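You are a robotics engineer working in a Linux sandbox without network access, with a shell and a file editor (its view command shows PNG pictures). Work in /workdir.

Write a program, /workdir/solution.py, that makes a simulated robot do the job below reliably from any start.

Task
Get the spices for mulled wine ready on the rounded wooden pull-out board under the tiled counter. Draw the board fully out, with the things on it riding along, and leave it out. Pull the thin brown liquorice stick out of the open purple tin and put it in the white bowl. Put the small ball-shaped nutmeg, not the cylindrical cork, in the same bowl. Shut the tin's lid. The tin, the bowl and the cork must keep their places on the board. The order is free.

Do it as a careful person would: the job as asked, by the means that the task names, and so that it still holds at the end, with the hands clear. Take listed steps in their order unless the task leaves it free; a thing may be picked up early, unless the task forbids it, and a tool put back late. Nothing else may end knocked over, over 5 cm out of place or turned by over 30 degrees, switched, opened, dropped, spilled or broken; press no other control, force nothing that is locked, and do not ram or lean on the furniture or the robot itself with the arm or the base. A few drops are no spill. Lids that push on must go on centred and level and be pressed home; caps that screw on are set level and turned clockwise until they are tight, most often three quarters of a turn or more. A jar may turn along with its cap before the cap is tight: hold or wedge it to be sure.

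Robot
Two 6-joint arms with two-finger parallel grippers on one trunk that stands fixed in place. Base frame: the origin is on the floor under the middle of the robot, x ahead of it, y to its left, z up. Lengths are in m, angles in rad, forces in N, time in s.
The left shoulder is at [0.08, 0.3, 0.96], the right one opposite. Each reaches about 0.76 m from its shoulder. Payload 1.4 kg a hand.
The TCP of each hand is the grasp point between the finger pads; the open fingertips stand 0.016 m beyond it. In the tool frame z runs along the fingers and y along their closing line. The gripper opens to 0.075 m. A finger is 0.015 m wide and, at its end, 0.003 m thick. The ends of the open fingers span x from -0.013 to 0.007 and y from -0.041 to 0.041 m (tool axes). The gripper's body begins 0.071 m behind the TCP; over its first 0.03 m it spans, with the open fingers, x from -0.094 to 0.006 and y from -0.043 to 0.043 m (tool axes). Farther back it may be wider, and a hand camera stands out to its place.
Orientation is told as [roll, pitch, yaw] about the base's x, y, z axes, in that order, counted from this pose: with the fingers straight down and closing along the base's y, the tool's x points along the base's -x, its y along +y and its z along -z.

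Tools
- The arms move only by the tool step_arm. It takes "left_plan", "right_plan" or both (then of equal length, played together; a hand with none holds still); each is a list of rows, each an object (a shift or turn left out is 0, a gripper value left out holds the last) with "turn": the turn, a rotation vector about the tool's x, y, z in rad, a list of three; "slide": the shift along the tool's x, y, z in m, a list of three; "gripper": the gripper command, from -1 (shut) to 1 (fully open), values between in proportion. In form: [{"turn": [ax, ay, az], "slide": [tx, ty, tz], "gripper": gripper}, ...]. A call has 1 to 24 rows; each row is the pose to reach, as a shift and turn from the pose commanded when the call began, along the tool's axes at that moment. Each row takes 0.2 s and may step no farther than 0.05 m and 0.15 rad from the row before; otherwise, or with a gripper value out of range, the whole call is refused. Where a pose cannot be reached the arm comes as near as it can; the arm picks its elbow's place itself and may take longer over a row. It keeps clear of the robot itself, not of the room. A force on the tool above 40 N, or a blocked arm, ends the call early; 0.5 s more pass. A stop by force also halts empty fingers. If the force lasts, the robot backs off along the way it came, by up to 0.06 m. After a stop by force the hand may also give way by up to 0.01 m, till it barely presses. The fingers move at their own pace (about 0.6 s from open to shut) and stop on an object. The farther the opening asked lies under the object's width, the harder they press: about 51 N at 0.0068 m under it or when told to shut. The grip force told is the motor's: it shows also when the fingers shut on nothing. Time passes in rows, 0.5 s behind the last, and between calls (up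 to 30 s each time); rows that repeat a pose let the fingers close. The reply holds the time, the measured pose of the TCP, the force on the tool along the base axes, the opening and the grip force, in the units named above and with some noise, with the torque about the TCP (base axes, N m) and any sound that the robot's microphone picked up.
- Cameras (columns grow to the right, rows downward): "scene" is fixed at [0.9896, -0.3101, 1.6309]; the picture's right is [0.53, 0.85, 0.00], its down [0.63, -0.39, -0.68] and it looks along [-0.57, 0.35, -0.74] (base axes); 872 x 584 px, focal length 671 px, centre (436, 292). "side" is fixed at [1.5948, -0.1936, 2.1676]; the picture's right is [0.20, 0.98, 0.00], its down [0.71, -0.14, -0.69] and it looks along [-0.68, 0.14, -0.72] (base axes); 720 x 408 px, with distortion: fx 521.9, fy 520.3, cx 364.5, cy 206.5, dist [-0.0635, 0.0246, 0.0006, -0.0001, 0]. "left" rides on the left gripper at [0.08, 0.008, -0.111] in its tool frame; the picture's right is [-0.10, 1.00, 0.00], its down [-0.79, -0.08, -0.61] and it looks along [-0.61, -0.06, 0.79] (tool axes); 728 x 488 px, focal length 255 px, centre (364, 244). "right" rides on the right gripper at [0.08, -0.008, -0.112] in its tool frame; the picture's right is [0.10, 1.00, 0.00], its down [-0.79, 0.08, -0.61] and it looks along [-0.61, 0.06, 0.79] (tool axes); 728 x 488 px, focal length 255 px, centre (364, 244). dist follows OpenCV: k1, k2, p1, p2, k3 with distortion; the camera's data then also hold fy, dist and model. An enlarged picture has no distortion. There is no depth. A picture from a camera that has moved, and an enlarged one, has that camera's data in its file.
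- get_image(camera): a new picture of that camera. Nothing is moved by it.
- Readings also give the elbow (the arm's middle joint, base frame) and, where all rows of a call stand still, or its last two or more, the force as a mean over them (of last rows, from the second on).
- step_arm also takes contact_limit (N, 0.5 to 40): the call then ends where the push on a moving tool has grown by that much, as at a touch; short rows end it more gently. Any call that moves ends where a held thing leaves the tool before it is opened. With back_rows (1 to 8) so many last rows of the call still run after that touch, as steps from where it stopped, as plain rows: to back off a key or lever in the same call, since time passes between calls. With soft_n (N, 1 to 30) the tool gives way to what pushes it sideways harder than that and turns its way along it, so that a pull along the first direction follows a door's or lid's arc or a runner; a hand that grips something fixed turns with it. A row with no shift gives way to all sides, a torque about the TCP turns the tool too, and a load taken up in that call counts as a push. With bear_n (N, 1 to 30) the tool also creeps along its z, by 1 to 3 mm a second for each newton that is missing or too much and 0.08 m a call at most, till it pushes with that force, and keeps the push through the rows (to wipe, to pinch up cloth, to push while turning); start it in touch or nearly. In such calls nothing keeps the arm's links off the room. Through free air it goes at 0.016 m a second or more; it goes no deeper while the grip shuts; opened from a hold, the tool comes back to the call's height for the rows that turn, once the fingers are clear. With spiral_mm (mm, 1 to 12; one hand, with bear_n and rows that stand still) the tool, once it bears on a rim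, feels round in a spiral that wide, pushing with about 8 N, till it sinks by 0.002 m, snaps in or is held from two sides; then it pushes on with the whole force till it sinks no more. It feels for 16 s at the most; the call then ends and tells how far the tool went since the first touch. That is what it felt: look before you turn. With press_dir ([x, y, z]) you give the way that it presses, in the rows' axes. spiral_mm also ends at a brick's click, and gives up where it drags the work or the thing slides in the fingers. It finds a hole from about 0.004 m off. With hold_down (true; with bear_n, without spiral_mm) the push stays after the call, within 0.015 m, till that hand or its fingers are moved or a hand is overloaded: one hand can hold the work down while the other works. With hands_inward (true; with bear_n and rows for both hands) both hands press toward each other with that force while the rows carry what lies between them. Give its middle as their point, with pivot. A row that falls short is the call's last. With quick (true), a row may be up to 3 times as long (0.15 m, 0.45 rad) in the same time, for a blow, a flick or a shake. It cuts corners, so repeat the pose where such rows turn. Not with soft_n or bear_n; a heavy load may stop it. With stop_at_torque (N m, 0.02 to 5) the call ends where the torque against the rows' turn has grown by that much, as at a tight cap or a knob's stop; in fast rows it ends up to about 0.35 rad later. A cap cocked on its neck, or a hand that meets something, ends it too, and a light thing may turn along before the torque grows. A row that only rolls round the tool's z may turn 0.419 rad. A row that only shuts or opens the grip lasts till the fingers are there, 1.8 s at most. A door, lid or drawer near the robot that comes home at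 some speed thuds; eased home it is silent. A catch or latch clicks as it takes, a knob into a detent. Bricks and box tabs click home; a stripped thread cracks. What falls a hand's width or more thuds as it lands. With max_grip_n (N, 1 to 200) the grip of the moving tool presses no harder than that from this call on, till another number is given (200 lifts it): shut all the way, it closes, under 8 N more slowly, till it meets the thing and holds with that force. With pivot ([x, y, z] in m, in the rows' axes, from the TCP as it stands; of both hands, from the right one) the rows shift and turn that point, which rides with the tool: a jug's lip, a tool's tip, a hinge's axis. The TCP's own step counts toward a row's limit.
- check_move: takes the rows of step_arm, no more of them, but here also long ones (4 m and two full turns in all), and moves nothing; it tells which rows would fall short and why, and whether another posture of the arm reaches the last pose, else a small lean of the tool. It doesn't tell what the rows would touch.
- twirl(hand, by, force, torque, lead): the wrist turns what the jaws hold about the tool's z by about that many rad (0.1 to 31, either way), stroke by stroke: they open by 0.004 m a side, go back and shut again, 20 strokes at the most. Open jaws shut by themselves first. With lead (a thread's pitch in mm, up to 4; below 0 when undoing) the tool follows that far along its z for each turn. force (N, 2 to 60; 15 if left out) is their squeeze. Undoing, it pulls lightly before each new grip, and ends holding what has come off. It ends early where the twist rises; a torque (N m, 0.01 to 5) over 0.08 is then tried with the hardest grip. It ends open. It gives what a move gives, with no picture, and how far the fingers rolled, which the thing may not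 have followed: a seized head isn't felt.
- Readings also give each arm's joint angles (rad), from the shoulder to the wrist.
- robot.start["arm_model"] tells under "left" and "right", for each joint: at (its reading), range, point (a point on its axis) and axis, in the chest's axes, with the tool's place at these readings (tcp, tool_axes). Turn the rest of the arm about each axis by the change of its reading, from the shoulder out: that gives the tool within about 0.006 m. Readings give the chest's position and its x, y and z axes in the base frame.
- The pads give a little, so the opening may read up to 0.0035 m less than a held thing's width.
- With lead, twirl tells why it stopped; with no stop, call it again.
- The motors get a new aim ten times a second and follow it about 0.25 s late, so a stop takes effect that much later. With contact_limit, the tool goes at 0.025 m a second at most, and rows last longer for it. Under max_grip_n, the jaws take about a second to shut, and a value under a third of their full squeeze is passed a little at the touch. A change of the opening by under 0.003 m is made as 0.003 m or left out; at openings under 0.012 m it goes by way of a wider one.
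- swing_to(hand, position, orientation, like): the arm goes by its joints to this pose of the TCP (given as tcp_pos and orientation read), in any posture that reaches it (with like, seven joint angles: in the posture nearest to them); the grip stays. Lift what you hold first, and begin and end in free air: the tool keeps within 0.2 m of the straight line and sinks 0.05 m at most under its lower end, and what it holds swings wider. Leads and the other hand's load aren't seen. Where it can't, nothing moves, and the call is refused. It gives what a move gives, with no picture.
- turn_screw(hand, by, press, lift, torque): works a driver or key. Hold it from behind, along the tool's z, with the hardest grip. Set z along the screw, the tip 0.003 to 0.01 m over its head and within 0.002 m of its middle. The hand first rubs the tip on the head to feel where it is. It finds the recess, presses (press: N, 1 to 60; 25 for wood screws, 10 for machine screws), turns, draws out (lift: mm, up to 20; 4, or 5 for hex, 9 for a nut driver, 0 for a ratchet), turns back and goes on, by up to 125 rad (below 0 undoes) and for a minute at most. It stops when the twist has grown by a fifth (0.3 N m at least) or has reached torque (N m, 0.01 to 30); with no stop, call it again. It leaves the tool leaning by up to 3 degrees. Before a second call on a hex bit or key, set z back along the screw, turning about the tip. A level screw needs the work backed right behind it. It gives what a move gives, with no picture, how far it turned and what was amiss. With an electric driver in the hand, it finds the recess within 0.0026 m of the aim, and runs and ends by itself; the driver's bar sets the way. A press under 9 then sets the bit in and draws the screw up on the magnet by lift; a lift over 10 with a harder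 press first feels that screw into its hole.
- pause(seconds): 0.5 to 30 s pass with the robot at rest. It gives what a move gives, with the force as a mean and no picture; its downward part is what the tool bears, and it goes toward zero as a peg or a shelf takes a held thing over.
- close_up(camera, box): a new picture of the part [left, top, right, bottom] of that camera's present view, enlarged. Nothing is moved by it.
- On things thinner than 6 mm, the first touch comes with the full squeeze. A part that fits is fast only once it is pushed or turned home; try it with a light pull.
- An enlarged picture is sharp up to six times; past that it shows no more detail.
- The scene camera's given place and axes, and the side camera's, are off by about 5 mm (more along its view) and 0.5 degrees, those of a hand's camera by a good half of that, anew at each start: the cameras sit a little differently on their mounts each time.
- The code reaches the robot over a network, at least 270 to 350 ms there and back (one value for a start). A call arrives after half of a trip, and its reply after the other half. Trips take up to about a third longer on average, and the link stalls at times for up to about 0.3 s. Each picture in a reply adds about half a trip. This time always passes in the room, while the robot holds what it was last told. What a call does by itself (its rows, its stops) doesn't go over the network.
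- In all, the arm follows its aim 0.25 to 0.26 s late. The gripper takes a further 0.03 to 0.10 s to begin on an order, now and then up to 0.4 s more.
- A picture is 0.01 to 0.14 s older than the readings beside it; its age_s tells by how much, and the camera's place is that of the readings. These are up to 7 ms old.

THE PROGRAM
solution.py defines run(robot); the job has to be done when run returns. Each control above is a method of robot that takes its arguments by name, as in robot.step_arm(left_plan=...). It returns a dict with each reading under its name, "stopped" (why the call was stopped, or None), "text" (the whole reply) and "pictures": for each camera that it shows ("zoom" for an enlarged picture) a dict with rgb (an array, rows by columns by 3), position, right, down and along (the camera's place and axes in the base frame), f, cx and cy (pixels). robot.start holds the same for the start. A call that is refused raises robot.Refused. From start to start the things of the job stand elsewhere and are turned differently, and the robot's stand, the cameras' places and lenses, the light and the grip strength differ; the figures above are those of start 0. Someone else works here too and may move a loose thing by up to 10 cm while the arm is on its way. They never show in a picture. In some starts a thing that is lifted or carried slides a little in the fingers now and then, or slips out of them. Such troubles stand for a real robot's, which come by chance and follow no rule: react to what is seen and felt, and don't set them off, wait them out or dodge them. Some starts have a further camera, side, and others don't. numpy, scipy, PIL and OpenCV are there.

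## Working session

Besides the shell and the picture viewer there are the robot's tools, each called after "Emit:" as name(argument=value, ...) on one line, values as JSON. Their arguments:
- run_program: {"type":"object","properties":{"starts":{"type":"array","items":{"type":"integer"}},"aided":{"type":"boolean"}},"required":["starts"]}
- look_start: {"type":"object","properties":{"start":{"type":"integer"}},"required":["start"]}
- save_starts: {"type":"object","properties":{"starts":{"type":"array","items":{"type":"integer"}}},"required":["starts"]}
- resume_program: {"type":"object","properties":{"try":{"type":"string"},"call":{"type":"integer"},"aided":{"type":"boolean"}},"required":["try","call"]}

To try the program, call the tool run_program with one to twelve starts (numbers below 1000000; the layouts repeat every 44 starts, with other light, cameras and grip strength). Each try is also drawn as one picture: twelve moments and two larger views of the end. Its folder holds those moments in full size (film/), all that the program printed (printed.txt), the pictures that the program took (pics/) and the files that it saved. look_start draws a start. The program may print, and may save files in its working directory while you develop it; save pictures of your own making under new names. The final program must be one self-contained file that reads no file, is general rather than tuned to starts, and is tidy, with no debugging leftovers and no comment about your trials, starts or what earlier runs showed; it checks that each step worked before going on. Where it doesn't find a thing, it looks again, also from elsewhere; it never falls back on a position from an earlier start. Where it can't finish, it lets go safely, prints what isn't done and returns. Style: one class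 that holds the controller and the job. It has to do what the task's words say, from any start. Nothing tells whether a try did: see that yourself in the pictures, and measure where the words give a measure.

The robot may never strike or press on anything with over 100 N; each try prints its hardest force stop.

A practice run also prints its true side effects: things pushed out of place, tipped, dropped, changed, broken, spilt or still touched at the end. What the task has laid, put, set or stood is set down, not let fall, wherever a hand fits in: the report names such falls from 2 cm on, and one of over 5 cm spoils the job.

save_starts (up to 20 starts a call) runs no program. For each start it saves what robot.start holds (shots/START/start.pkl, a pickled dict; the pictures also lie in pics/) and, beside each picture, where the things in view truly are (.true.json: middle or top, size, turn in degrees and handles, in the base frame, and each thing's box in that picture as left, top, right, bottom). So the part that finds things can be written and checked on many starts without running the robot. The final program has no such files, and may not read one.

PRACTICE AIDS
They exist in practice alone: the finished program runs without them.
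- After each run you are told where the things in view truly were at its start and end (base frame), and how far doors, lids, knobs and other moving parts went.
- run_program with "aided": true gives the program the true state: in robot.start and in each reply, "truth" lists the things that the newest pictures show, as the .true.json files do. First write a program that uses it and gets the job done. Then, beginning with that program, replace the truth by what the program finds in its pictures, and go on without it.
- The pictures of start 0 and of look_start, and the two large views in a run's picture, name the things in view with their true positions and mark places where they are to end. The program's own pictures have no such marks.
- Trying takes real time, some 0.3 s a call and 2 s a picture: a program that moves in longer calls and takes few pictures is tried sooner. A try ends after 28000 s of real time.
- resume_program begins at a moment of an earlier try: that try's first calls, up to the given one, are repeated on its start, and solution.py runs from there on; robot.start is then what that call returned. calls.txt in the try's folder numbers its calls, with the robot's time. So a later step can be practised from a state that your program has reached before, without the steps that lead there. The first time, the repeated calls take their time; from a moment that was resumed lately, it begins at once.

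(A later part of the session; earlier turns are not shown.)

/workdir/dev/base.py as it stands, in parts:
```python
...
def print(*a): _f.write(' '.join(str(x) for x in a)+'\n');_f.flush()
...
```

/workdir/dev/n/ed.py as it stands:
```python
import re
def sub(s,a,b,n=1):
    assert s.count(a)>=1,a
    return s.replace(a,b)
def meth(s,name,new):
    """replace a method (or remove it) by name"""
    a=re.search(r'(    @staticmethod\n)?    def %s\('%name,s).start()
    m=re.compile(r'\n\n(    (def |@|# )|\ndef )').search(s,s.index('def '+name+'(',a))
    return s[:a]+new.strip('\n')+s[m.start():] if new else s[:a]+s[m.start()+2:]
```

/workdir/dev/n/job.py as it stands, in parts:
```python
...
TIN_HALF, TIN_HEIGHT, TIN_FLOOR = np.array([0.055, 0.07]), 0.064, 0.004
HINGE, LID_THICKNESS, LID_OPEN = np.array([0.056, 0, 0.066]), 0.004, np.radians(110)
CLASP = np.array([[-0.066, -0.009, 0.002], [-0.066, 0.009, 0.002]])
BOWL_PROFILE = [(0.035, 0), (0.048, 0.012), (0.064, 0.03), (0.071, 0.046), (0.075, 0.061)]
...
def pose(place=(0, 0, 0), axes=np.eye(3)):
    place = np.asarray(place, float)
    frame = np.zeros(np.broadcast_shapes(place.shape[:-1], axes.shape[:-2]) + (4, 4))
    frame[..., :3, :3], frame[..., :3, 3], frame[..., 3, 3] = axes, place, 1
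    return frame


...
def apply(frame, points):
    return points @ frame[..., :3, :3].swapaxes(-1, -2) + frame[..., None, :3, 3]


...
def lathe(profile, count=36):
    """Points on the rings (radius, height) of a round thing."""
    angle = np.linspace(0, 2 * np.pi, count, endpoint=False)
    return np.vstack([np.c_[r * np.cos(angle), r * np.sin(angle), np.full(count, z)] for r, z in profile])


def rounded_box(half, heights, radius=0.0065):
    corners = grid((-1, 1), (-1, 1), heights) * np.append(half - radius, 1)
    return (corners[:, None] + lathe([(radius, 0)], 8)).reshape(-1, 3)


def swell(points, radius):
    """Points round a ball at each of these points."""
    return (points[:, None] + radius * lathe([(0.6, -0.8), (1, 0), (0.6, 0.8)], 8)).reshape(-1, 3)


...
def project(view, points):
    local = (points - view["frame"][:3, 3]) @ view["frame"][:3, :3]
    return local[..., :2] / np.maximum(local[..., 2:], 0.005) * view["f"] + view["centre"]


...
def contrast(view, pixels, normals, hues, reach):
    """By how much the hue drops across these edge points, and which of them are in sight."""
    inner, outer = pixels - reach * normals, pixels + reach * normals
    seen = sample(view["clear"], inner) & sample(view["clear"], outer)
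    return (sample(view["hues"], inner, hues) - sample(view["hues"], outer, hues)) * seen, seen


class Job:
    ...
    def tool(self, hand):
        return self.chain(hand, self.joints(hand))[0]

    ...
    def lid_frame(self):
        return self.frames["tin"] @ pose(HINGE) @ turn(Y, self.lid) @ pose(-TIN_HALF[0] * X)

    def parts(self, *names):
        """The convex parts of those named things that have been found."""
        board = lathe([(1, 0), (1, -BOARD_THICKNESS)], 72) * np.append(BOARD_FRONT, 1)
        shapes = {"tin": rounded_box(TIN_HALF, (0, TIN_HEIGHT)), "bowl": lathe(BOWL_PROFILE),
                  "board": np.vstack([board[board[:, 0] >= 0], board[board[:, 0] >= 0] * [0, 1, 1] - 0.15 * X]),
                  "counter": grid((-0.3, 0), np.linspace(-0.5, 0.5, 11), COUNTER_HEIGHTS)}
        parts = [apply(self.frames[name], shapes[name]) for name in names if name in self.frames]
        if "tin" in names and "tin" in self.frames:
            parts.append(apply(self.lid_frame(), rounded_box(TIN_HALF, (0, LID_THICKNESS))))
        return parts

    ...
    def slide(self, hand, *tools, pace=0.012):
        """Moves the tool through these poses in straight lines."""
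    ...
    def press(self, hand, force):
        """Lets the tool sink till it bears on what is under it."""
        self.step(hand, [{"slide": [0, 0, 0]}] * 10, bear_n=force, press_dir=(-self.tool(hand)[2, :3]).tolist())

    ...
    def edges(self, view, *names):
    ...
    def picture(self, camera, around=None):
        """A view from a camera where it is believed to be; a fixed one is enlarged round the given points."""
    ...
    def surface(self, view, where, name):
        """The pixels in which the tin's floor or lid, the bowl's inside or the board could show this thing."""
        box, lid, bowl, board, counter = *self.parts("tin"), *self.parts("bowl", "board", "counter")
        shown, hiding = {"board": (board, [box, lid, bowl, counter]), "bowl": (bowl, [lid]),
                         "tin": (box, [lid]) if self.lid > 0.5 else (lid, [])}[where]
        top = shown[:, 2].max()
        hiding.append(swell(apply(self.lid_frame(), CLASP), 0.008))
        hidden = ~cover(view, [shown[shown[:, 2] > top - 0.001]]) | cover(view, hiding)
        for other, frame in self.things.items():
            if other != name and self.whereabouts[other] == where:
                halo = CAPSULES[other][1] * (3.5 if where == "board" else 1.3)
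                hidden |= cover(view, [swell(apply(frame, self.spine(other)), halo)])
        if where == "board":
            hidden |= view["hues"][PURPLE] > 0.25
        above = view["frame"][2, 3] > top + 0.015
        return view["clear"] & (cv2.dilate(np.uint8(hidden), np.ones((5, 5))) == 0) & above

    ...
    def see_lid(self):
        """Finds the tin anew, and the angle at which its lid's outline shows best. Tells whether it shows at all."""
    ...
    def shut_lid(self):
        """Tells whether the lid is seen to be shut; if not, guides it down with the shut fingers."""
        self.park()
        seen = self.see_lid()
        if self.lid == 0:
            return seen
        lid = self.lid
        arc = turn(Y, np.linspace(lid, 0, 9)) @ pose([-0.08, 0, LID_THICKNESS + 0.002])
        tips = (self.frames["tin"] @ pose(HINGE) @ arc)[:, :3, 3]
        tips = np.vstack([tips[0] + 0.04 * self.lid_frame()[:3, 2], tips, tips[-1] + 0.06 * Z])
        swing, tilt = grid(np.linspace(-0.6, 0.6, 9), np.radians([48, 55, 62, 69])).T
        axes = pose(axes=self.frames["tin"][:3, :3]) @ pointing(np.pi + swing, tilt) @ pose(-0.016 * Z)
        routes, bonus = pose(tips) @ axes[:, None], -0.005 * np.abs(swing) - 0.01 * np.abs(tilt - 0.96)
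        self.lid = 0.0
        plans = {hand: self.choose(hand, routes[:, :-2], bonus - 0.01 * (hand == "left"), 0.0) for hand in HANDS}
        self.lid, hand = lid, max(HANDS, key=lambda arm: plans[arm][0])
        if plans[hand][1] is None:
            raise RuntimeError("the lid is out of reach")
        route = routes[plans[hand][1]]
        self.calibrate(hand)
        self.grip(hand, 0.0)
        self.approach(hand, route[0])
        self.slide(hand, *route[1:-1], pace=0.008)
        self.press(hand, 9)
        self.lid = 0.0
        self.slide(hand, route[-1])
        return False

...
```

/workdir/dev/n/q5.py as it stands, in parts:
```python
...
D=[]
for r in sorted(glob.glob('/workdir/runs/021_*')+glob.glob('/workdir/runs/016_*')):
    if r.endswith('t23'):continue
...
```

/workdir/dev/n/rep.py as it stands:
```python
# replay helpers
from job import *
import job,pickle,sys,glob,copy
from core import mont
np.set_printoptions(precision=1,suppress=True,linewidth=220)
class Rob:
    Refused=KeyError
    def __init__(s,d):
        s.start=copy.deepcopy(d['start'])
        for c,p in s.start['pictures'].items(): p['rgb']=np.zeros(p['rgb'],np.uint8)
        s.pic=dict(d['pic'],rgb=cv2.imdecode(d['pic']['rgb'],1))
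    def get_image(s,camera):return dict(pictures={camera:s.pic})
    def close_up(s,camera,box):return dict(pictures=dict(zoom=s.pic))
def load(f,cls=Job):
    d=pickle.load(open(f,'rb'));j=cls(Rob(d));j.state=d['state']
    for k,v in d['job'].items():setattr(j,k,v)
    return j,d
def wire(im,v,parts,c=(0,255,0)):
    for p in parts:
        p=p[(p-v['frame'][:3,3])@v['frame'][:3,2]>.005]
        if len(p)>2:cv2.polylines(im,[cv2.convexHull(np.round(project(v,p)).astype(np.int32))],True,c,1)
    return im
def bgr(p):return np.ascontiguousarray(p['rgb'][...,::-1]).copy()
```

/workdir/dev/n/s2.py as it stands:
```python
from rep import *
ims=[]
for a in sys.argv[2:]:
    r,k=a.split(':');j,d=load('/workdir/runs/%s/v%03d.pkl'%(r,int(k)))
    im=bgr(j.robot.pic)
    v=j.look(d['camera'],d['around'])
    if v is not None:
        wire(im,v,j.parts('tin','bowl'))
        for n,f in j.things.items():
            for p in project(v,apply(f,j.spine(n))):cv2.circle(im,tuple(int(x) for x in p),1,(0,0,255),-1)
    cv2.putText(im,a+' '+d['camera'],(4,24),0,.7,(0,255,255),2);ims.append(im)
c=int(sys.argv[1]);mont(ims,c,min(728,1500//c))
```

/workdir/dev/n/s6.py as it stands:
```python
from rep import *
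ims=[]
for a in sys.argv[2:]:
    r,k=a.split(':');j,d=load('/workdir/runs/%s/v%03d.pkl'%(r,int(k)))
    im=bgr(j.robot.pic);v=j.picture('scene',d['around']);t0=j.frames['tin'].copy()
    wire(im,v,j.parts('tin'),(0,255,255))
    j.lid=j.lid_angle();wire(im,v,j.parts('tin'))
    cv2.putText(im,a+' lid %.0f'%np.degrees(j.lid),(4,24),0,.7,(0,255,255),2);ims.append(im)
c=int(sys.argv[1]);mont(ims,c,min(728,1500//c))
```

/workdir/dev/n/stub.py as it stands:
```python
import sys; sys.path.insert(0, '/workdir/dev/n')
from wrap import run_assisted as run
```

```bash
cd /workdir/dev/n; export OMP_NUM_THREADS=1 OPENBLAS_NUM_THREADS=1; cut -c1-190 /workdir/runs/025_start16/log.txt | sed -n 200,260p; python3 - <<'EOF'
import pickle,glob
last=None
for f in sorted(glob.glob('/workdir/runs/025_start16/v*.pkl')):
    d=pickle.load(open(f,'rb'));T=d['T']
    c=(T.get('sweet tin',{}).get('centre'),T.get('nutmeg',{}).get('centre'))
    if c!=last: print(f[-8:],d['state']['time_s'],c,d['caller'][-3:])
    last=c
EOF
python3 s2.py 3 025_start16:20 025_start16:21 025_start16:23 025_start16:27 025_start16:33 025_start16:49
```

```text
295 487.2   look#89 left 182/186 OK d [2.3 1.7 1.6] [ 0.4 -0.2  1.7] err [ 0.6  0.3 -0.6 -2.7  2.1  2.7] [-13.9  11.9   5.8]
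295 487.2     rec nutmeg NO tin:0.00 bow:0.00 boa:0.23  
295 487.2  PRINT the nutmeg is nowhere to be seen
295 487.2  > back_off
296 490.0   grip left 0.043 -> 0.0432 F [ 1.7 -2.7  0.4]
297 491.8  > locate nutmeg
301 498.5   look#90 scene 89/104 True dtin [4.8 4.2] off [2.5 5.2]
301 498.5     rec cork board boa:0.52 err [ 3. -3.  2.] (unseen)
301 498.5     rec nutmeg bowl tin:0.00 bow:0.34 boa:0.17 err [  97. -146.    9.] 
301 498.5   WRONG nutmeg
301 498.5  > locate stick
302 498.5   look#91 scene 90/104 True dtin [0.  0.1] off [2.5 5.2]
302 498.5     rec stick NO tin:0.00 bow:0.24 boa:0.26  
303 498.5   look#92 side 103/104 True dtin [0. 0.] off [2.5 5.2]
303 498.5     rec stick bowl tin:0.02 bow:0.36 boa:0.13 err [ 2. -7.  7.] dyaw 1 
303 498.5  > draw_board
304 498.5   look#93 scene 82/91 True dtin [ 0.5 -0. ] off [3.  5.2]
304 498.5  > locate stick
305 498.5   look#94 scene 83/90 True dtin [ 0. -0.] off [3.  5.2]
305 498.5     rec stick bowl nears:0.29 err [ 3. -3.  7.] dyaw 0 
305 498.5  > shut_lid
306 498.5   lid#95 0 -0.0
306 498.5  > locate nutmeg
307 498.5   look#96 scene 83/90 True dtin [-0.   0.1] off [2.8 5.4]
307 498.5     rec nutmeg NO nearn:0.14  
308 498.5   look#97 side 99/103 True dtin [0. 0.] off [2.8 5.4]
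308 498.5     rec nutmeg NO nearn:0.17  
312 510.2   look#98 right 150/193 OK d [-1.1 -1.3 -1.1] [-0.2  0.4 -0.9] err [ 1.   1.1 -2.   3.9 -0.6 -2.9] [ 7.6 -8.2 -0.4]
313 510.2   look#99 right 173/192 OK d [-0.1  0.5 -0.2] [ 0.1  0.1 -0.9] err [ 1.1  1.2 -2.   3.8 -0.2 -2. ] [ 7.5 -8.1 -0.4]
313 510.2     rec nutmeg NO nearn:0.06  
315 513.8   look#100 right 120/124 OK d [ 0.8 -0.7  0.6] [-0.1 -0.2 -0.2] err [ 1.   1.1 -2.   3.8  0.  -1.9] [ 7.4 -8.  -0.4]
316 513.8   look#101 right 126/129 OK d [-0.2 -0.   0.3] [-0.1  0.  -0.1] err [ 1.1  1.1 -2.1  3.8  0.1 -1.8] [ 7.5 -8.  -0.4]
316 513.8     rec nutmeg NO nearn:0.15  
319 519.3   look#102 right 183/194 OK d [-0.7  2.4 -0.7] [0.4 0.3 0.4] err [ 1.1  1.3 -2.2  3.6 -0.5 -1.9] [ 7.  -8.  -0.3]
320 519.3   look#103 right 180/185 OK d [0.1 0.1 0.1] [-0.   0.   0.1] err [ 1.1  1.3 -2.2  3.7 -0.5 -2. ] [ 7.  -7.9 -0.3]
320 519.3     rec nutmeg NO nearn:0.07  
326 532.6   look#104 left 117/154 OK d [-1.6  0.5 -0.9] [ 0.3  0.3 -0.3] err [ 0.7  0.3 -0.5 -2.4  2.   2.5] [-13.8  11.8   5.9]
327 532.6   look#105 left 126/144 OK d [-0.2  0.1 -0.3] [ 0.2 -0.1 -0.5] err [ 0.7  0.3 -0.5 -2.4  2.   2. ] [-13.8  11.8   5.9]
327 532.6     rec nutmeg NO nearn:0.00  
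329 536.0   look#106 left 174/176 OK d [-2.7 -2.2  0.3] [ 0.   0.2 -1. ] err [ 1.   0.3 -0.6 -2.4  1.5  1.3] [-13.9  11.7   6.2]
330 536.0   look#107 left 172/177 OK d [ 0.1 -0.3 -0.4] [ 0.1  0.1 -0.4] err [ 0.9  0.4 -0.6 -2.5  1.4  0.9] [-13.9  11.7   6.4]
330 536.0     rec nutmeg NO nearn:0.03  
334 542.5   look#108 left 135/170 OK d [ 5.   3.6 -0.8] [ 0.4 -1.  -0.2] err [ 0.6  0.5 -0.6 -2.8  2.  -0.1] [-14.2  11.8   6.4]
335 542.5   look#109 left 131/151 OK d [0.2 0.3 0.2] [-0.1  0.1  0. ] err [ 0.5  0.5 -0.6 -2.8  1.8 -0.1] [-14.2  11.9   6.4]
335 542.5     rec nutmeg bowl nearn:0.20 err [  96. -140.   10.] 
335 542.5   WRONG nutmeg
335 542.5  > locate stick
336 542.5   look#110 left 130/150 OK d [0.1 0.2 0.1] [-0.1  0.1  0. ] err [ 0.4  0.5 -0.6 -2.7  1.7 -0.1] [-14.1  11.9   6.5]
336 542.5     rec stick bowl nears:0.39 err [1. 3. 4.] dyaw -3 
339 551.4  PRINT Done.
339 551.4  cpu 56
v001.pkl 5.0 ([0.518, 0.217, 0.832], [0.454, 0.162, 0.809]) ['run', 'persist', 'survey']
v007.pkl 68.7 ([0.412, 0.111, 0.832], [0.348, 0.056, 0.809]) ['persist', 'draw_board', 'ride']
v012.pkl 124.4 ([0.415, 0.112, 0.832], [0.348, 0.056, 0.809]) ['bring', 'put_down', 'look']
v017.pkl 187.1 ([0.395, 0.092, 0.832], [0.34, 0.05, 0.809]) ['persist', 'shut_lid', 'see_lid']
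```

View /workdir/dev/a.png

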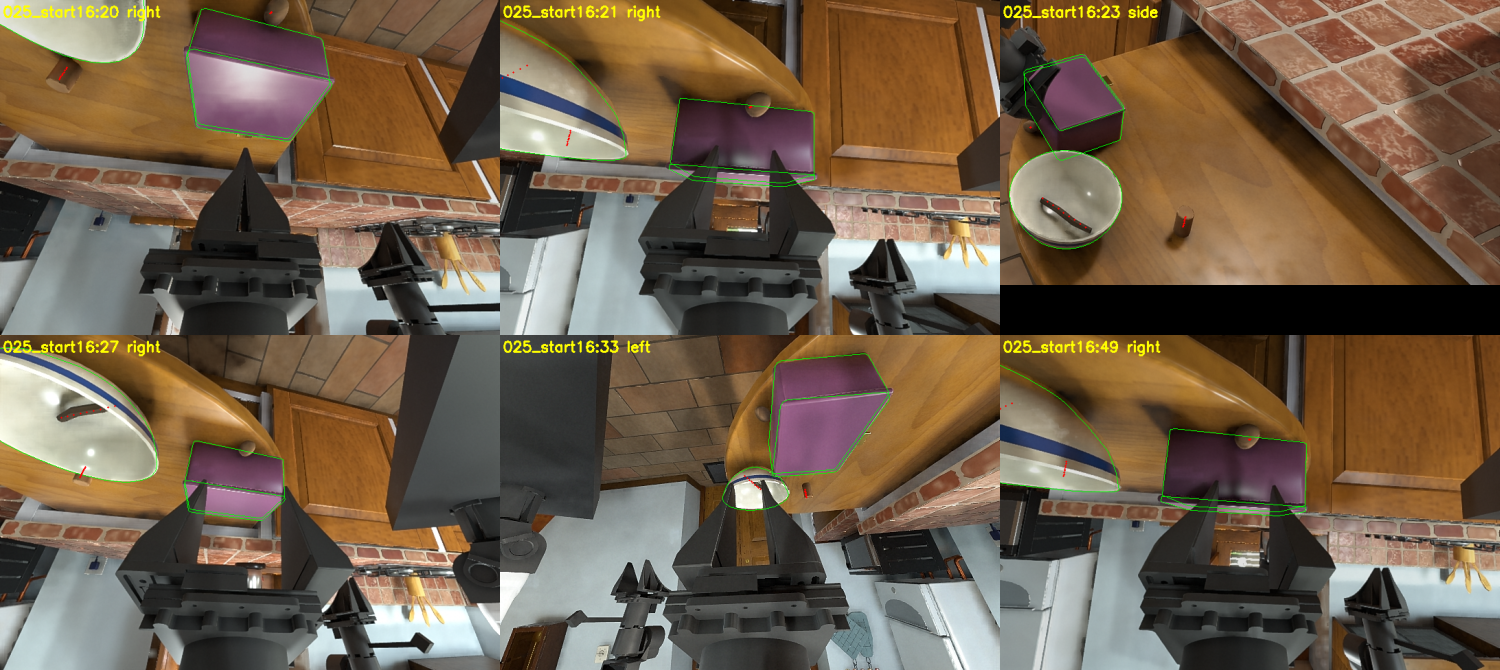

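```bash
cd /workdir/runs/025_start16; ls | head -20; ls film pics | head -30; sed -n 94,110p calls.txt | cut -c1-400
```

```text
calls.txt
film
film.png
log.txt
path009.pkl
path013.pkl
path018.pkl
path051.pkl
path054.pkl
path056.pkl
path061.pkl
path076.pkl
path089.pkl
path093.pkl
path097.pkl
path107.pkl
path113.pkl
path117.pkl
path126.pkl
path130.pkl
film:
00_0s.png
01_23s.png
02_52s.png
03_75s.png
04_98s.png
05_127s.png
06_171s.png
07_215s.png
08_271s.png
09_342s.png
10_449s.png
11_552s.png

pics:
000_left.json
000_left.png
000_right.json
000_right.png
000_scene.json
000_scene.png
000_side.json
000_side.png
003_zoom.json
003_zoom.png
005_zoom.json
005_zoom.png
006_zoom.json
006_zoom.png
007_zoom.json
94 154.7 s get_image
95 156.4 s step_arm
96 160.5 s step_arm
97 162.8 s step_arm
98 163.8 s step_arm
99 166.1 s step_arm
100 168.5 s step_arm
101 170.6 s step_arm
102 172.8 s step_arm
103 175.7 s step_arm
104 178.1 s step_arm
105 182.1 s step_arm
106 184.8 s step_arm
107 187.1 s step_arm
108 187.5 s close_up
109 188.5 s close_up
110 189.2 s close_up
```

View /workdir/runs/025_start16/film.png

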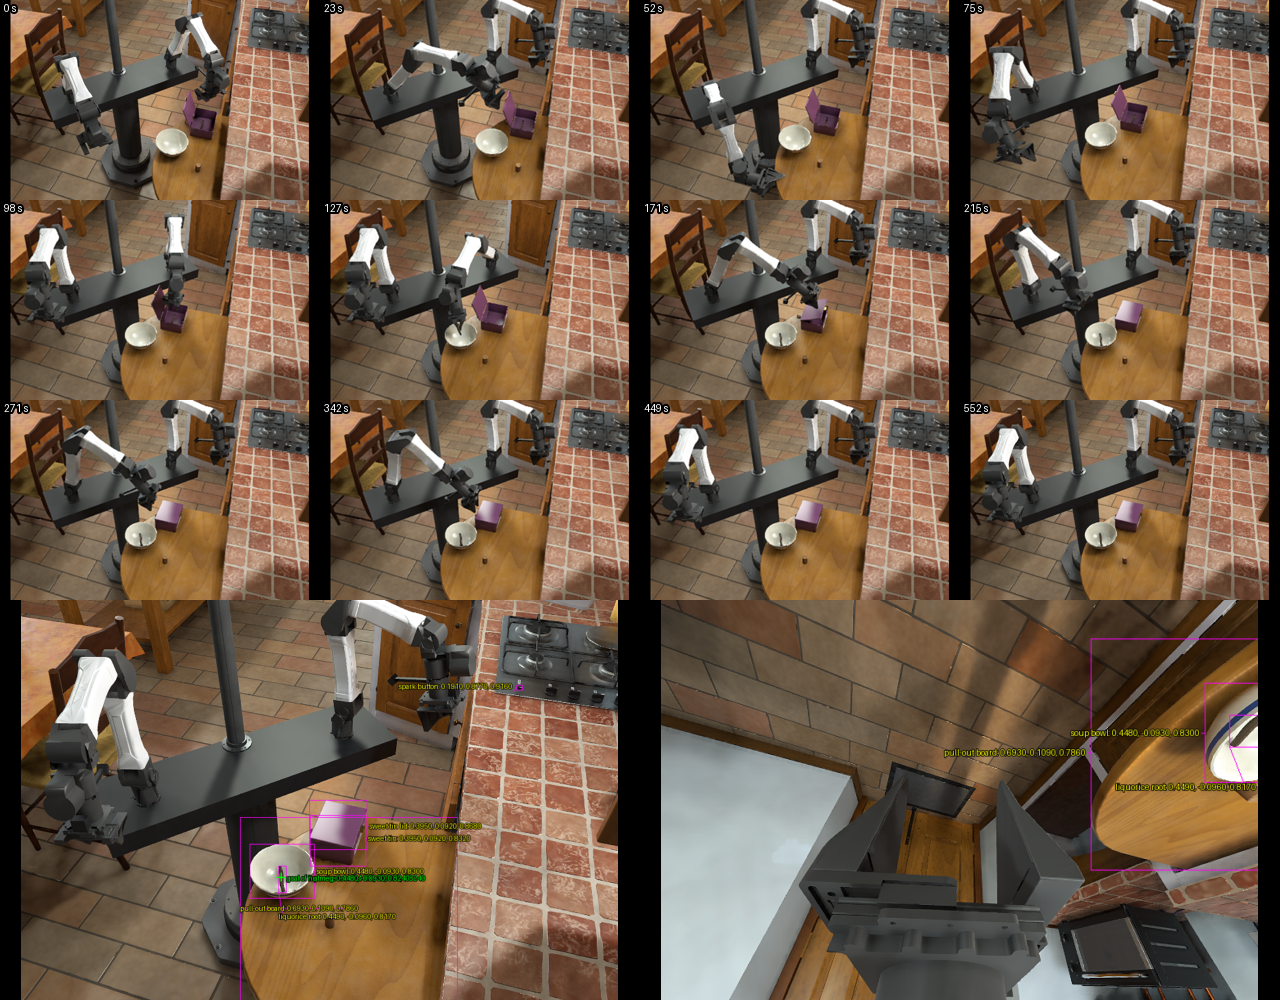

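```bash
cd /workdir/dev/n; cat snap.py; cat > ../../solution.py <<'EOF'
import sys; sys.path.insert(0, '/workdir/dev/n')
import numpy as np
def run(robot):
    s=robot.start
    print(s['right_tcp_pos'],s['right_orientation'],s['right_force'])
    r=robot.close_up(camera='scene',box=[330,200,600,380])
    r=robot.get_image(camera='right')
EOF
```

```text
def run(robot):
    s=robot.start
    print(s['left_tcp_pos'],s['left_orientation'],s['left_force'],s['left_joint angles'])
    robot.get_image(camera='left')
    robot.close_up(camera='scene',box=[330,170,630,370])
    robot.close_up(camera='side',box=[300,200,480,302])
```

Emit:
resume_program(try="025_start16", call=102)

```text
start 16: the program ran to its end; ended at 174 s after 2 calls; force stops 0; side effects: sweet tin lid is still touched; picture: runs/026_start16/film.png
truly, at the start (base frame, m): pull-out board middle [0.799, 0.215, 0.786], slid to 0.05 (shut 0.0, open 0.2); liquorice root middle [0.515, 0.214, 0.809], turned -45.0 degrees; soup bowl middle [0.554, 0.013, 0.83], turned -55.0 degrees; nutmeg middle [0.454, 0.162, 0.809], turned -168.0 degrees; sweet tin lid middle [0.463, 0.162, 0.918], turned to 110.0 degrees (shut 0.0, open 110.0); sweet tin middle [0.518, 0.217, 0.832], turned 135.0 degrees; cork middle [0.709, 0.054, 0.821], turned -45.0 degrees
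truly, at the end (base frame, m): pull-out board middle [0.693, 0.109, 0.786], slid to 0.2 (shut 0.0, open 0.2); liquorice root middle [0.449, -0.096, 0.817], turned -20.0 degrees; soup bowl middle [0.448, -0.093, 0.83], turned -55.0 degrees; nutmeg middle [0.348, 0.056, 0.809], turned -168.0 degrees; sweet tin lid middle [0.416, 0.113, 0.868], turned to -0.0 degrees (shut 0.0, open 110.0); sweet tin middle [0.415, 0.113, 0.832], turned 135.0 degrees; cork middle [0.603, -0.052, 0.821], turned -45.0 degrees; spark button middle [0.191, 0.877, 0.916], slid to -0.0 (shut 0.0, open 0.004)
truly, parts that move: pull-out board slides from 0 (shut) to 200 (open) mm: 50 at the start, 50 to 200 on the way, 200 at the end; sweet tin lid turns from 0 (shut) to 110 (open) degrees: 110 at the start, -0 to 110 on the way, -0 at the end; spark button slides from 0 (shut) to 4 (open) mm: -0 at the start, -0 to -0 on the way, -0 at the end
[0.4326, 0.1393, 0.9021] [0.103, -1.035, 0.669] [-4.1, -3.3, 1.2]
```

Emit:
resume_program(try="025_start16", call=103)

```text
start 16: the program ran to its end; ended at 177 s after 2 calls; force stops 0; side effects: sweet tin lid is still touched; picture: runs/027_start16/film.png
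truly, at the start (base frame, m): pull-out board middle [0.799, 0.215, 0.786], slid to 0.05 (shut 0.0, open 0.2); liquorice root middle [0.515, 0.214, 0.809], turned -45.0 degrees; soup bowl middle [0.554, 0.013, 0.83], turned -55.0 degrees; nutmeg middle [0.454, 0.162, 0.809], turned -168.0 degrees; sweet tin lid middle [0.463, 0.162, 0.918], turned to 110.0 degrees (shut 0.0, open 110.0); sweet tin middle [0.518, 0.217, 0.832], turned 135.0 degrees; cork middle [0.709, 0.054, 0.821], turned -45.0 degrees
truly, at the end (base frame, m): pull-out board middle [0.693, 0.109, 0.786], slid to 0.1999 (shut 0.0, open 0.2); liquorice root middle [0.449, -0.096, 0.817], turned -20.0 degrees; soup bowl middle [0.448, -0.093, 0.83], turned -55.0 degrees; nutmeg middle [0.348, 0.056, 0.809], turned -168.0 degrees; sweet tin lid middle [0.417, 0.114, 0.87], turned to -0.0 degrees (shut 0.0, open 110.0); sweet tin middle [0.416, 0.114, 0.834], turned 135.0 degrees; cork middle [0.603, -0.052, 0.821], turned -45.0 degrees; spark button middle [0.191, 0.877, 0.916], slid to -0.0 (shut 0.0, open 0.004)
truly, parts that move: pull-out board slides from 0 (shut) to 200 (open) mm: 50 at the start, 50 to 200 on the way, 199.9 at the end; sweet tin lid turns from 0 (shut) to 110 (open) degrees: 110 at the start, -0 to 110 on the way, -0 at the end; spark button slides from 0 (shut) to 4 (open) mm: -0 at the start, -0 to -0 on the way, -0 at the end
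[0.4439, 0.1534, 0.8999] [0.148, -1.124, 0.628] [-0.3, -0.3, 5.9]
```

Emit:
resume_program(try="025_start16", call=104)

```text
start 16: the program ran to its end; ended at 179 s after 2 calls; force stops 0; side effects: none; picture: runs/028_start16/film.png
truly, at the start (base frame, m): pull-out board middle [0.799, 0.215, 0.786], slid to 0.05 (shut 0.0, open 0.2); liquorice root middle [0.515, 0.214, 0.809], turned -45.0 degrees; soup bowl middle [0.554, 0.013, 0.83], turned -55.0 degrees; nutmeg middle [0.454, 0.162, 0.809], turned -168.0 degrees; sweet tin lid middle [0.463, 0.162, 0.918], turned to 110.0 degrees (shut 0.0, open 110.0); sweet tin middle [0.518, 0.217, 0.832], turned 135.0 degrees; cork middle [0.709, 0.054, 0.821], turned -45.0 degrees
truly, at the end (base frame, m): pull-out board middle [0.693, 0.109, 0.786], slid to 0.2 (shut 0.0, open 0.2); liquorice root middle [0.449, -0.096, 0.817], turned -20.0 degrees; soup bowl middle [0.448, -0.093, 0.83], turned -55.0 degrees; nutmeg middle [0.34, 0.05, 0.809], turned -171.0 degrees; sweet tin lid middle [0.395, 0.092, 0.868], turned to -0.0 degrees (shut 0.0, open 110.0); sweet tin middle [0.395, 0.092, 0.832], turned 134.0 degrees; cork middle [0.603, -0.052, 0.821], turned -45.0 degrees; spark button middle [0.191, 0.877, 0.916], slid to -0.0 (shut 0.0, open 0.004)
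truly, parts that move: pull-out board slides from 0 (shut) to 200 (open) mm: 50 at the start, 50 to 200 on the way, 200 at the end; sweet tin lid turns from 0 (shut) to 110 (open) degrees: 110 at the start, -0 to 110 on the way, -0 at the end; spark button slides from 0 (shut) to 4 (open) mm: -0 at the start, -0 to -0 on the way, -0 at the end
[0.4208, 0.1255, 0.903] [0.054, -0.897, 0.714] [0.7, 1.8, -2.6]
```

```bash
cd /workdir/dev/n; cp stub.py ../../solution.py; export OMP_NUM_THREADS=1 OPENBLAS_NUM_THREADS=1; sed -i 's/j.lid=j.lid_angle();/j.see_lid();/' s6.py; grep "lid#" /workdir/runs/025_start{20,27,29}/log.txt | head -30; python3 s6.py 3 025_start20:$(grep "lid#" /workdir/runs/025_start20/log.txt | sed -n 2p | sed 's/.*lid#\([0-9]*\).*/\1/') 025_start27:$(grep "lid#" /workdir/runs/025_start27/log.txt | sed -n 2p | sed 's/.*lid#\([0-9]*\).*/\1/') 025_start29:$(grep "lid#" /workdir/runs/025_start29/log.txt | sed -n 2p | sed 's/.*lid#\([0-9]*\).*/\1/')
```

```text
/workdir/runs/025_start20/log.txt: 97 162.5   lid#14 110 110.0
/workdir/runs/025_start20/log.txt:115 202.7   lid#16 15 -0.0
/workdir/runs/025_start20/log.txt:129 234.6   lid#18 15 -0.0
/workdir/runs/025_start20/log.txt:145 269.3   lid#20 0 -0.0
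/workdir/runs/025_start20/log.txt:216 387.2   lid#34 15 -0.0
/workdir/runs/025_start20/log.txt:230 421.4   lid#36 0 -0.0
/workdir/runs/025_start27/log.txt: 88 143.0   lid#16 110 110.0
/workdir/runs/025_start27/log.txt:105 180.3   lid#18 30 -0.0
/workdir/runs/025_start27/log.txt:120 210.9   lid#20 30 -0.0
/workdir/runs/025_start27/log.txt:137 244.1   lid#22 30 -0.0
/workdir/runs/025_start27/log.txt:154 277.7   lid#24 30 -0.0
/workdir/runs/025_start27/log.txt:253 446.3   lid#44 30 -0.0
/workdir/runs/025_start27/log.txt:268 478.8   lid#46 30 -0.0
/workdir/runs/025_start27/log.txt:283 510.1   lid#48 30 -0.0
/workdir/runs/025_start27/log.txt:298 541.0   lid#50 30 -0.0
/workdir/runs/025_start27/log.txt:313 572.4   lid#52 30 -0.0
/workdir/runs/025_start29/log.txt: 93 141.9   lid#15 110 110.0
/workdir/runs/025_start29/log.txt:110 177.4   lid#17 15 -0.0
/workdir/runs/025_start29/log.txt:125 207.7   lid#19 15 -0.0
/workdir/runs/025_start29/log.txt:140 238.0   lid#21 15 -0.0
/workdir/runs/025_start29/log.txt:154 267.1   lid#23 15 -0.0
/workdir/runs/025_start29/log.txt:232 401.6   lid#39 15 -0.0
/workdir/runs/025_start29/log.txt:248 434.4   lid#41 15 -0.0
/workdir/runs/025_start29/log.txt:265 465.9   lid#43 15 -0.0
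/workdir/runs/025_start29/log.txt:281 497.2   lid#45 15 -0.0
/workdir/runs/025_start29/log.txt:295 526.6   lid#47 15 -0.0
```

View /workdir/dev/a.png

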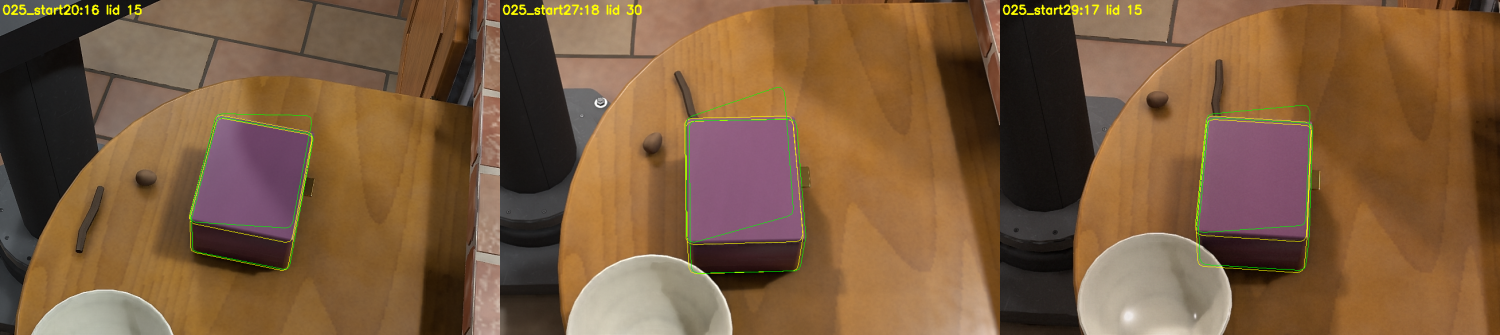

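```bash
cd /workdir/dev/n; cat > e9.py <<'EOF'
from ed import *
s=open('job.py').read()
s=sub(s,'''shapes = {"tin": rounded_box(TIN_HALF, (0, TIN_HEIGHT)), "bowl": lathe(BOWL_PROFILE),''','''height = TIN_HEIGHT if self.lid else HINGE[2] + LID_THICKNESS
        shapes = {"tin": rounded_box(TIN_HALF, (0, height)), "bowl": lathe(BOWL_PROFILE),''')
s=sub(s,'''if "tin" in names and "tin" in self.frames:''','''if "tin" in names and "tin" in self.frames and self.lid:''')
s=sub(s,'''        """The convex parts of those named things that have been found."""''','''        """The convex parts of those named things that have been found; an open lid comes last."""''')
s=sub(s,'''        box, lid, bowl, board, counter = *self.parts("tin"), *self.parts("bowl", "board", "counter")
        shown, hiding = {"board": (board, [box, lid, bowl, counter]), "bowl": (bowl, [lid]),
                         "tin": (box, [lid]) if self.lid > 0.5 else (lid, [])}[where]
        top = shown[:, 2].max()
        hiding.append(swell(apply(self.lid_frame(), CLASP), 0.008))
''','''        shown, _, *lid = self.parts(where, "tin")
        hiding = self.parts("tin", "bowl", "counter") if where == "board" else lid
        hiding.append(swell(apply(self.lid_frame(), CLASP), 0.008))
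        top = shown[:, 2].max()
''')
s=sub(s,'''        self.press(hand, 9)
        self.lid = 0.0
        self.slide(hand, route[-1])
''','''        self.press(hand, 3)
        self.lid = 0.0
        self.slide(hand, pose(0.07 * Z) @ self.tool(hand))
''')
s=sub(s,'''pose([-0.08, 0, LID_THICKNESS + 0.002])''','''pose([-0.075, 0, LID_THICKNESS + 0.003])''')
s=sub(s,'''tips = np.vstack([tips[0] + 0.04 * self.lid_frame()[:3, 2], tips, tips[-1] + 0.06 * Z])''','''tips = np.vstack([tips[0] + 0.04 * self.lid_frame()[:3, 2], tips])''')
s=sub(s,'routes[:, :-2]','routes[:, :-1]')
s=sub(s,'self.slide(hand, *route[1:-1], pace=0.008)','self.slide(hand, *route[1:], pace=0.008)')
open('job.py','w').write(s)
EOF
python3 e9.py; cat > q6.py <<'EOF'
from rep import *
import time
for r in sorted(glob.glob('/workdir/runs/025_*')+glob.glob('/workdir/runs/021_*')):
    got={};o=[]
    for f in sorted(glob.glob(r+'/v*.pkl')):
        d=pickle.load(open(f,'rb'))
        if 'lid_angle' in d['caller'] or 'see_lid' in d['caller']: got.setdefault(round(d['T']['sweet tin lid']['now']),f)
    for a,f in got.items():
        j,d=load(f);t=time.process_time();rec=[];ft=j.fit
        def fit(v,*x):
            r=ft(v,*x);p,n,h=j.edges(v,'tin');dr,se=contrast(v,project(v,p),n,h,3);rec.append((np.clip(dr,0,.3)-.13)[se].sum()*r);return r
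        j.fit=fit
        l=np.degrees(j.lid) if j.see_lid() and 0 else None
        l=np.degrees(j.lid)
        v=j.picture('scene',d['around']);p,n,h=j.edges(v,'tin');dr,se=contrast(v,project(v,p),n,h,3)
        o.append('%d->%d mean %.2f [%s]'%(a,l,np.clip(dr,0,.3)[se].mean(),' '.join('%.0f'%x for x in rec[:7])))
    print(r[14:],' | '.join(o),flush=True)
EOF
export OMP_NUM_THREADS=1 OPENBLAS_NUM_THREADS=1; python3 q6.py; sed -n '/> locate stick/,$p' /workdir/runs/025_start24/log.txt | cut -c1-180 | awk '$1>=135 && $1<=200'
```

```text
021_start0 110->110 mean 0.28 [17 0 5 6 7 9 29] | 0->0 mean 0.26 [22 15 12 11 8 0 0]
021_start11 110->110 mean 0.27 [8 4 0 6 12 13 35] | 0->0 mean 0.19 [8 -0 -0 -0 -0 -0 -0]
021_start15 110->110 mean 0.27 [7 0 0 2 4 7 29] | 0->0 mean 0.26 [19 7 13 16 15 15 9]
021_start16 110->110 mean 0.24 [8 -0 -0 0 0 0 25] | 0->0 mean 0.24 [21 8 -0 -0 -0 -0 -0]
021_start17 110->110 mean 0.24 [11 -0 -0 -0 -0 -0 21] | 0->0 mean 0.29 [22 6 -0 3 6 4 3]
021_start19 110->110 mean 0.27 [11 -0 -0 0 4 5 31] | 0->0 mean 0.26 [25 0 0 0 -0 -0 -0]
021_start20 110->110 mean 0.28 [7 3 3 4 6 8 27] | 0->0 mean 0.28 [24 12 8 12 12 9 8]
021_start21 110->110 mean 0.25 [19 -0 -0 -0 0 5 28] | 0->0 mean 0.24 [22 11 0 0 4 8 6]
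021_start23 110->110 mean 0.02 [-0 -0 -0 -0 -0 -0 -0] | 96->0 mean 0.00 [-0 -0 -0 -0 -0 -0 -0]
021_start24 110->110 mean 0.25 [4 0 5 5 5 0 24] | 0->0 mean 0.29 [29 12 16 10 8 8 5]
021_start25 110->110 mean 0.24 [6 -0 -0 -0 0 0 25] | 0->0 mean 0.24 [23 0 0 -0 -0 -0 -0]
021_start3 110->110 mean 0.25 [3 0 0 7 13 15 21] | 0->0 mean 0.26 [19 4 4 9 13 12 13]
025_start16 110->110 mean 0.25 [9 -0 1 2 3 0 27] | 0->0 mean 0.25 [19 10 4 -0 -0 -0 -0]
025_start18 110->110 mean 0.24 [11 -0 -0 -0 2 0 15] | 0->0 mean 0.27 [15 4 0 -0 3 4 2]
025_start20 110->110 mean 0.28 [8 3 3 4 5 8 33] | 0->0 mean 0.28 [24 15 14 11 -0 -0 -0]
025_start23 110->110 mean 0.26 [9 3 0 0 0 0 31] | 0->0 mean 0.28 [25 14 13 -0 -0 -0 -0]
025_start24 110->110 mean 0.23 [3 0 0 0 0 0 24] | 0->0 mean 0.29 [29 10 10 0 -0 -0 -0]
025_start26 110->110 mean 0.26 [8 8 8 7 11 11 22] | 0->0 mean 0.30 [25 16 8 9 13 14 12]
025_start27 110->110 mean 0.27 [13 -1 0 0 0 8 33] | 0->0 mean 0.28 [26 10 13 -0 -0 -0 -0]
025_start28 110->110 mean 0.27 [6 0 0 0 4 6 31] | 0->0 mean 0.29 [24 12 -0 -0 -0 -0 -0]
025_start29 110->110 mean 0.27 [16 2 0 0 0 5 29] | 0->0 mean 0.28 [25 14 13 -0 -0 -0 -0]
025_start30 110->110 mean 0.26 [3 4 5 6 6 6 35] | 0->0 mean 0.27 [24 10 7 -0 2 -0 -0]
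025_start31 110->110 mean 0.26 [9 -0 -0 4 0 7 27] | 0->0 mean 0.29 [24 3 8 7 6 9 3]
025_start7 110->110 mean 0.27 [6 7 7 9 11 11 35] | 0->0 mean 0.26 [21 8 6 0 -0 -0 -0]
135 241.8   grip right 0.034 -> 0.0337 F [-2.4 -0.3  1.3]
136 243.8  > locate nutmeg
137 243.8   look#23 right 169/185 OK d [-0.5 -1.2 -0.5] [-0.1  0.  -0.2] err [0.8 0.3 0.2 0.1 0.4 0.7] [-11.    1.5   1.1]
137 243.8     rec nutmeg bowl nearn:0.59 tin:0.04 bow:0.59 boa:0.19 err [-1. -5.  5.] 
137 243.8  > locate stick
138 243.8   look#24 right 172/185 OK d [ 0. -0. -0.] [ 0.  -0.1  0. ] err [ 0.7  0.3  0.2 -0.1  0.4  0.6] [-11.4   1.9   1.1]
138 243.8     rec stick NO nears:0.00  
141 251.8   look#25 scene 85/89 True dtin [0.9 0.7] off [-16.2   7.3]
141 251.8     rec stick board nears:0.60 tin:0.21 bow:-0.05 boa:0.60 err [ 1. -3.  0.] dyaw -3 
141 251.8  > pick stick
141 251.8   plan right stick board 0 tilt 50
141 251.8   bowlplan right 8
141 251.8   plan left stick board 14 tilt 14
141 251.8   bowlplan left -inf
144 258.8   look#26 left 90/113 OK d [ 0.2  3.7 -0.4] [ 0.9 -0.2  0.3] err [-0.1 -0.4  1.   3.6  1.9 -0.9] [-3.6  1.4 -1.3]
145 260.4   grip left 0.026 -> 0.0263 F [-4.9  2.4 -1. ]
145 260.4   plan left stick board 14 tilt 14
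149 266.8   look#27 left 87/90 OK d [ 2.1 -1.6  0.4] [-0.1 -0.5  0.1] err [ 0.1 -0.6  1.2  3.2  2.  -0.6] [-2.4  2.  -1.7]
149 266.8     rec stick board nears:0.58 tin:0.00 bow:0.00 boa:0.58 err [-2. -1.  0.] dyaw -1 
158 280.1   press 2 d [ 2.8 -0.7 -5.7] tips 800.6 F [-0.4 -0.3  4.2]
159 282.2   grip left 0.000 -> 0.0000 F [-4.6  1.2  4.2]
159 282.2   grasp miss [-2.7 -2.6  0. ] [ 0.1 -0.2 -0.1]
159 282.2  PRINT the left hand doesn't hold the stick
159 282.2  > back_off
160 283.4   grip left 0.020 -> 0.0200 F [-4.3  1.6  3.5]
161 285.3  > locate stick
164 290.9   look#28 scene 85/89 True dtin [-0.1 -0.1] off [-16.2   7.2]
164 290.9     rec stick board tin:0.19 bow:-0.06 boa:0.54 err [-0. -7.  0.] dyaw -2 
164 290.9  > pick stick
164 290.9   plan right stick board -inf 
164 290.9   plan left stick board 15 tilt 21
164 290.9   bowlplan left -inf
167 297.4   look#29 left 108/122 OK d [-0.8  2.4 -0.4] [0.5 0.1 0.1] err [ 0.1 -0.9  1.4  3.5  2.4 -0.6] [-1.4  2.2 -2.3]
168 299.2   grip left 0.026 -> 0.0259 F [-2.5  1.3 -0.7]
168 299.2   plan left stick board 15 tilt 21
172 305.6   look#30 left 13/60 NOMATCH d [0. 0. 0.] [ 0. -0.  0.] err [ 0.1 -0.9  1.4  3.5  2.4 -0.6] [-1.4  2.2 -2.3]
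172 305.6     rec stick board nears:0.50 tin:0.00 bow:0.00 boa:0.48 err [-7.  3.  0.] dyaw -1 
172 305.6   plan left stick board 15 tilt 21
175 310.3   look#31 left 16/60 NOMATCH d [0. 0. 0.] [-0. -0. -0.] err [ 0.1 -0.9  1.4  3.5  2.4 -0.6] [-1.4  2.2 -2.3]
175 310.3     rec stick board nears:0.50 tin:0.00 bow:0.00 boa:0.50 err [-6.  4.  0.] dyaw -1 
181 320.4   press 2 d [ 1.1 -0.3 -7.4] tips 801.9 F [-0.4  0.   5.3]
182 322.2   grip left 0.000 -> 0.0092 F [ 1.1 -0.3  4.1]
182 322.2   grasp miss [-3.9 -2.6  0.7] [ 0.4 -0.8 -0.2]
184 325.5  > put_down left
184 325.5   bowlplan left -inf
184 325.5   bowlplan right 13
184 325.5   relay 13
188 337.3   travel left gap 23 (ends 33 23) miss [-0.8 -0.2  2. ]
189 337.3   look#32 scene 72/72 True dtin [-0.4 -0. ] off [-16.6   7.2]
190 337.3   look#33 left 155/160 OK d [-3.  -0.7 -1.5] [-0.   0.5  0.2] err [ 0.4 -0.6  1.2  3.7  2.2 -0.1] [-2.1  3.4 -1.5]
194 344.0   grip left 0.023 -> 0.0229 F [ 1.5 -0.7  3.2]
195 346.0  > locate stick
196 346.0   look#34 left 144/144 OK d [-1.9 -1.4 -1.2] [-0.2  0.3 -0.1] err [ 0.5 -0.4  1.2  3.7  1.9  0.1] [-2.3  3.6 -1.4]
196 346.0     rec stick board nears:0.60 tin:0.11 bow:-0.01 boa:0.60 err [-1. -1.  0.] dyaw 1 
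196 346.0  > pick stick
196 346.0   plan right stick board 15 tilt 21
196 346.0   bowlplan right 13
196 346.0   plan left stick board 15 tilt 21
196 346.0   bowlplan left -inf
```

```bash
cd /workdir/dev/n; cat ev5.py | head -60; python3 - <<'EOF'
import pickle,glob
for r in sorted(glob.glob('/workdir/runs/025_*')):
  last={};o=[]
  for f in sorted(glob.glob(r+'/v*.pkl')):
    d=pickle.load(open(f,'rb'));T=d['T']
    import numpy as np
    for n in ('sweet tin','soup bowl','cork','nutmeg','liquorice root'):
        if n in d['fresh']:
            b=T['pull-out board'].get('now',.05);c=np.array(T[n]['centre'][:2])+(b-.05)*np.array([1,1])/2**.5
            if n in last and .004<np.linalg.norm(c-last[n])<.11 and abs(T[n]['centre'][2]-last[n+'z'])<.004: o.append('%s %s t%.0f %s'%(f[-7:-4],n,d['state']['time_s'],((c-last[n])*1e3).round()))
            last[n]=c;last[n+'z']=T[n]['centre'][2]
  print(r[14:],o)
EOF
```

```text
from rep import *
np.set_printoptions(precision=2)
R=pickle.load(open('ev.pkl','rb'));D={}
for r in R:D[r['tag'],r['kind'],r['n']]=r
for cams in (('scene','side'),('left','right')):
  for a,b in (('nutmeg','cork'),('cork','nutmeg')):
    L=sorted((round(r['sc']-D[t,'on '+a,b]['sc'],2),round(r['sc'],2),round(r['vis'],1),t) for (t,k,n),r in D.items() if k=='true' and n==a and r['w']=='board' and r['cam'] in cams and r['vis']>.5)
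    print(cams[0],a,len(L),'median',L[len(L)//2][0],[tuple(map(str,x)) for x in L[:5]])
025_start16 ['017 sweet tin t187 [-20. -20.]', '017 nutmeg t187 [-8. -6.]']
025_start18 []
025_start20 ['031 nutmeg t380 [ 0. -4.]']
025_start23 ['013 sweet tin t122 [-11.  10.]']
025_start24 ['028 liquorice root t291 [37. 74.]']
025_start26 ['011 sweet tin t122 [ 4. -1.]']
025_start27 ['013 sweet tin t124 [-8.  8.]']
025_start28 ['013 sweet tin t129 [6. 2.]']
025_start29 ['036 nutmeg t394 [4. 5.]']
025_start30 ['039 nutmeg t365 [ 1. -7.]']
025_start31 ['013 sweet tin t135 [-5.  5.]']
025_start7 []
```

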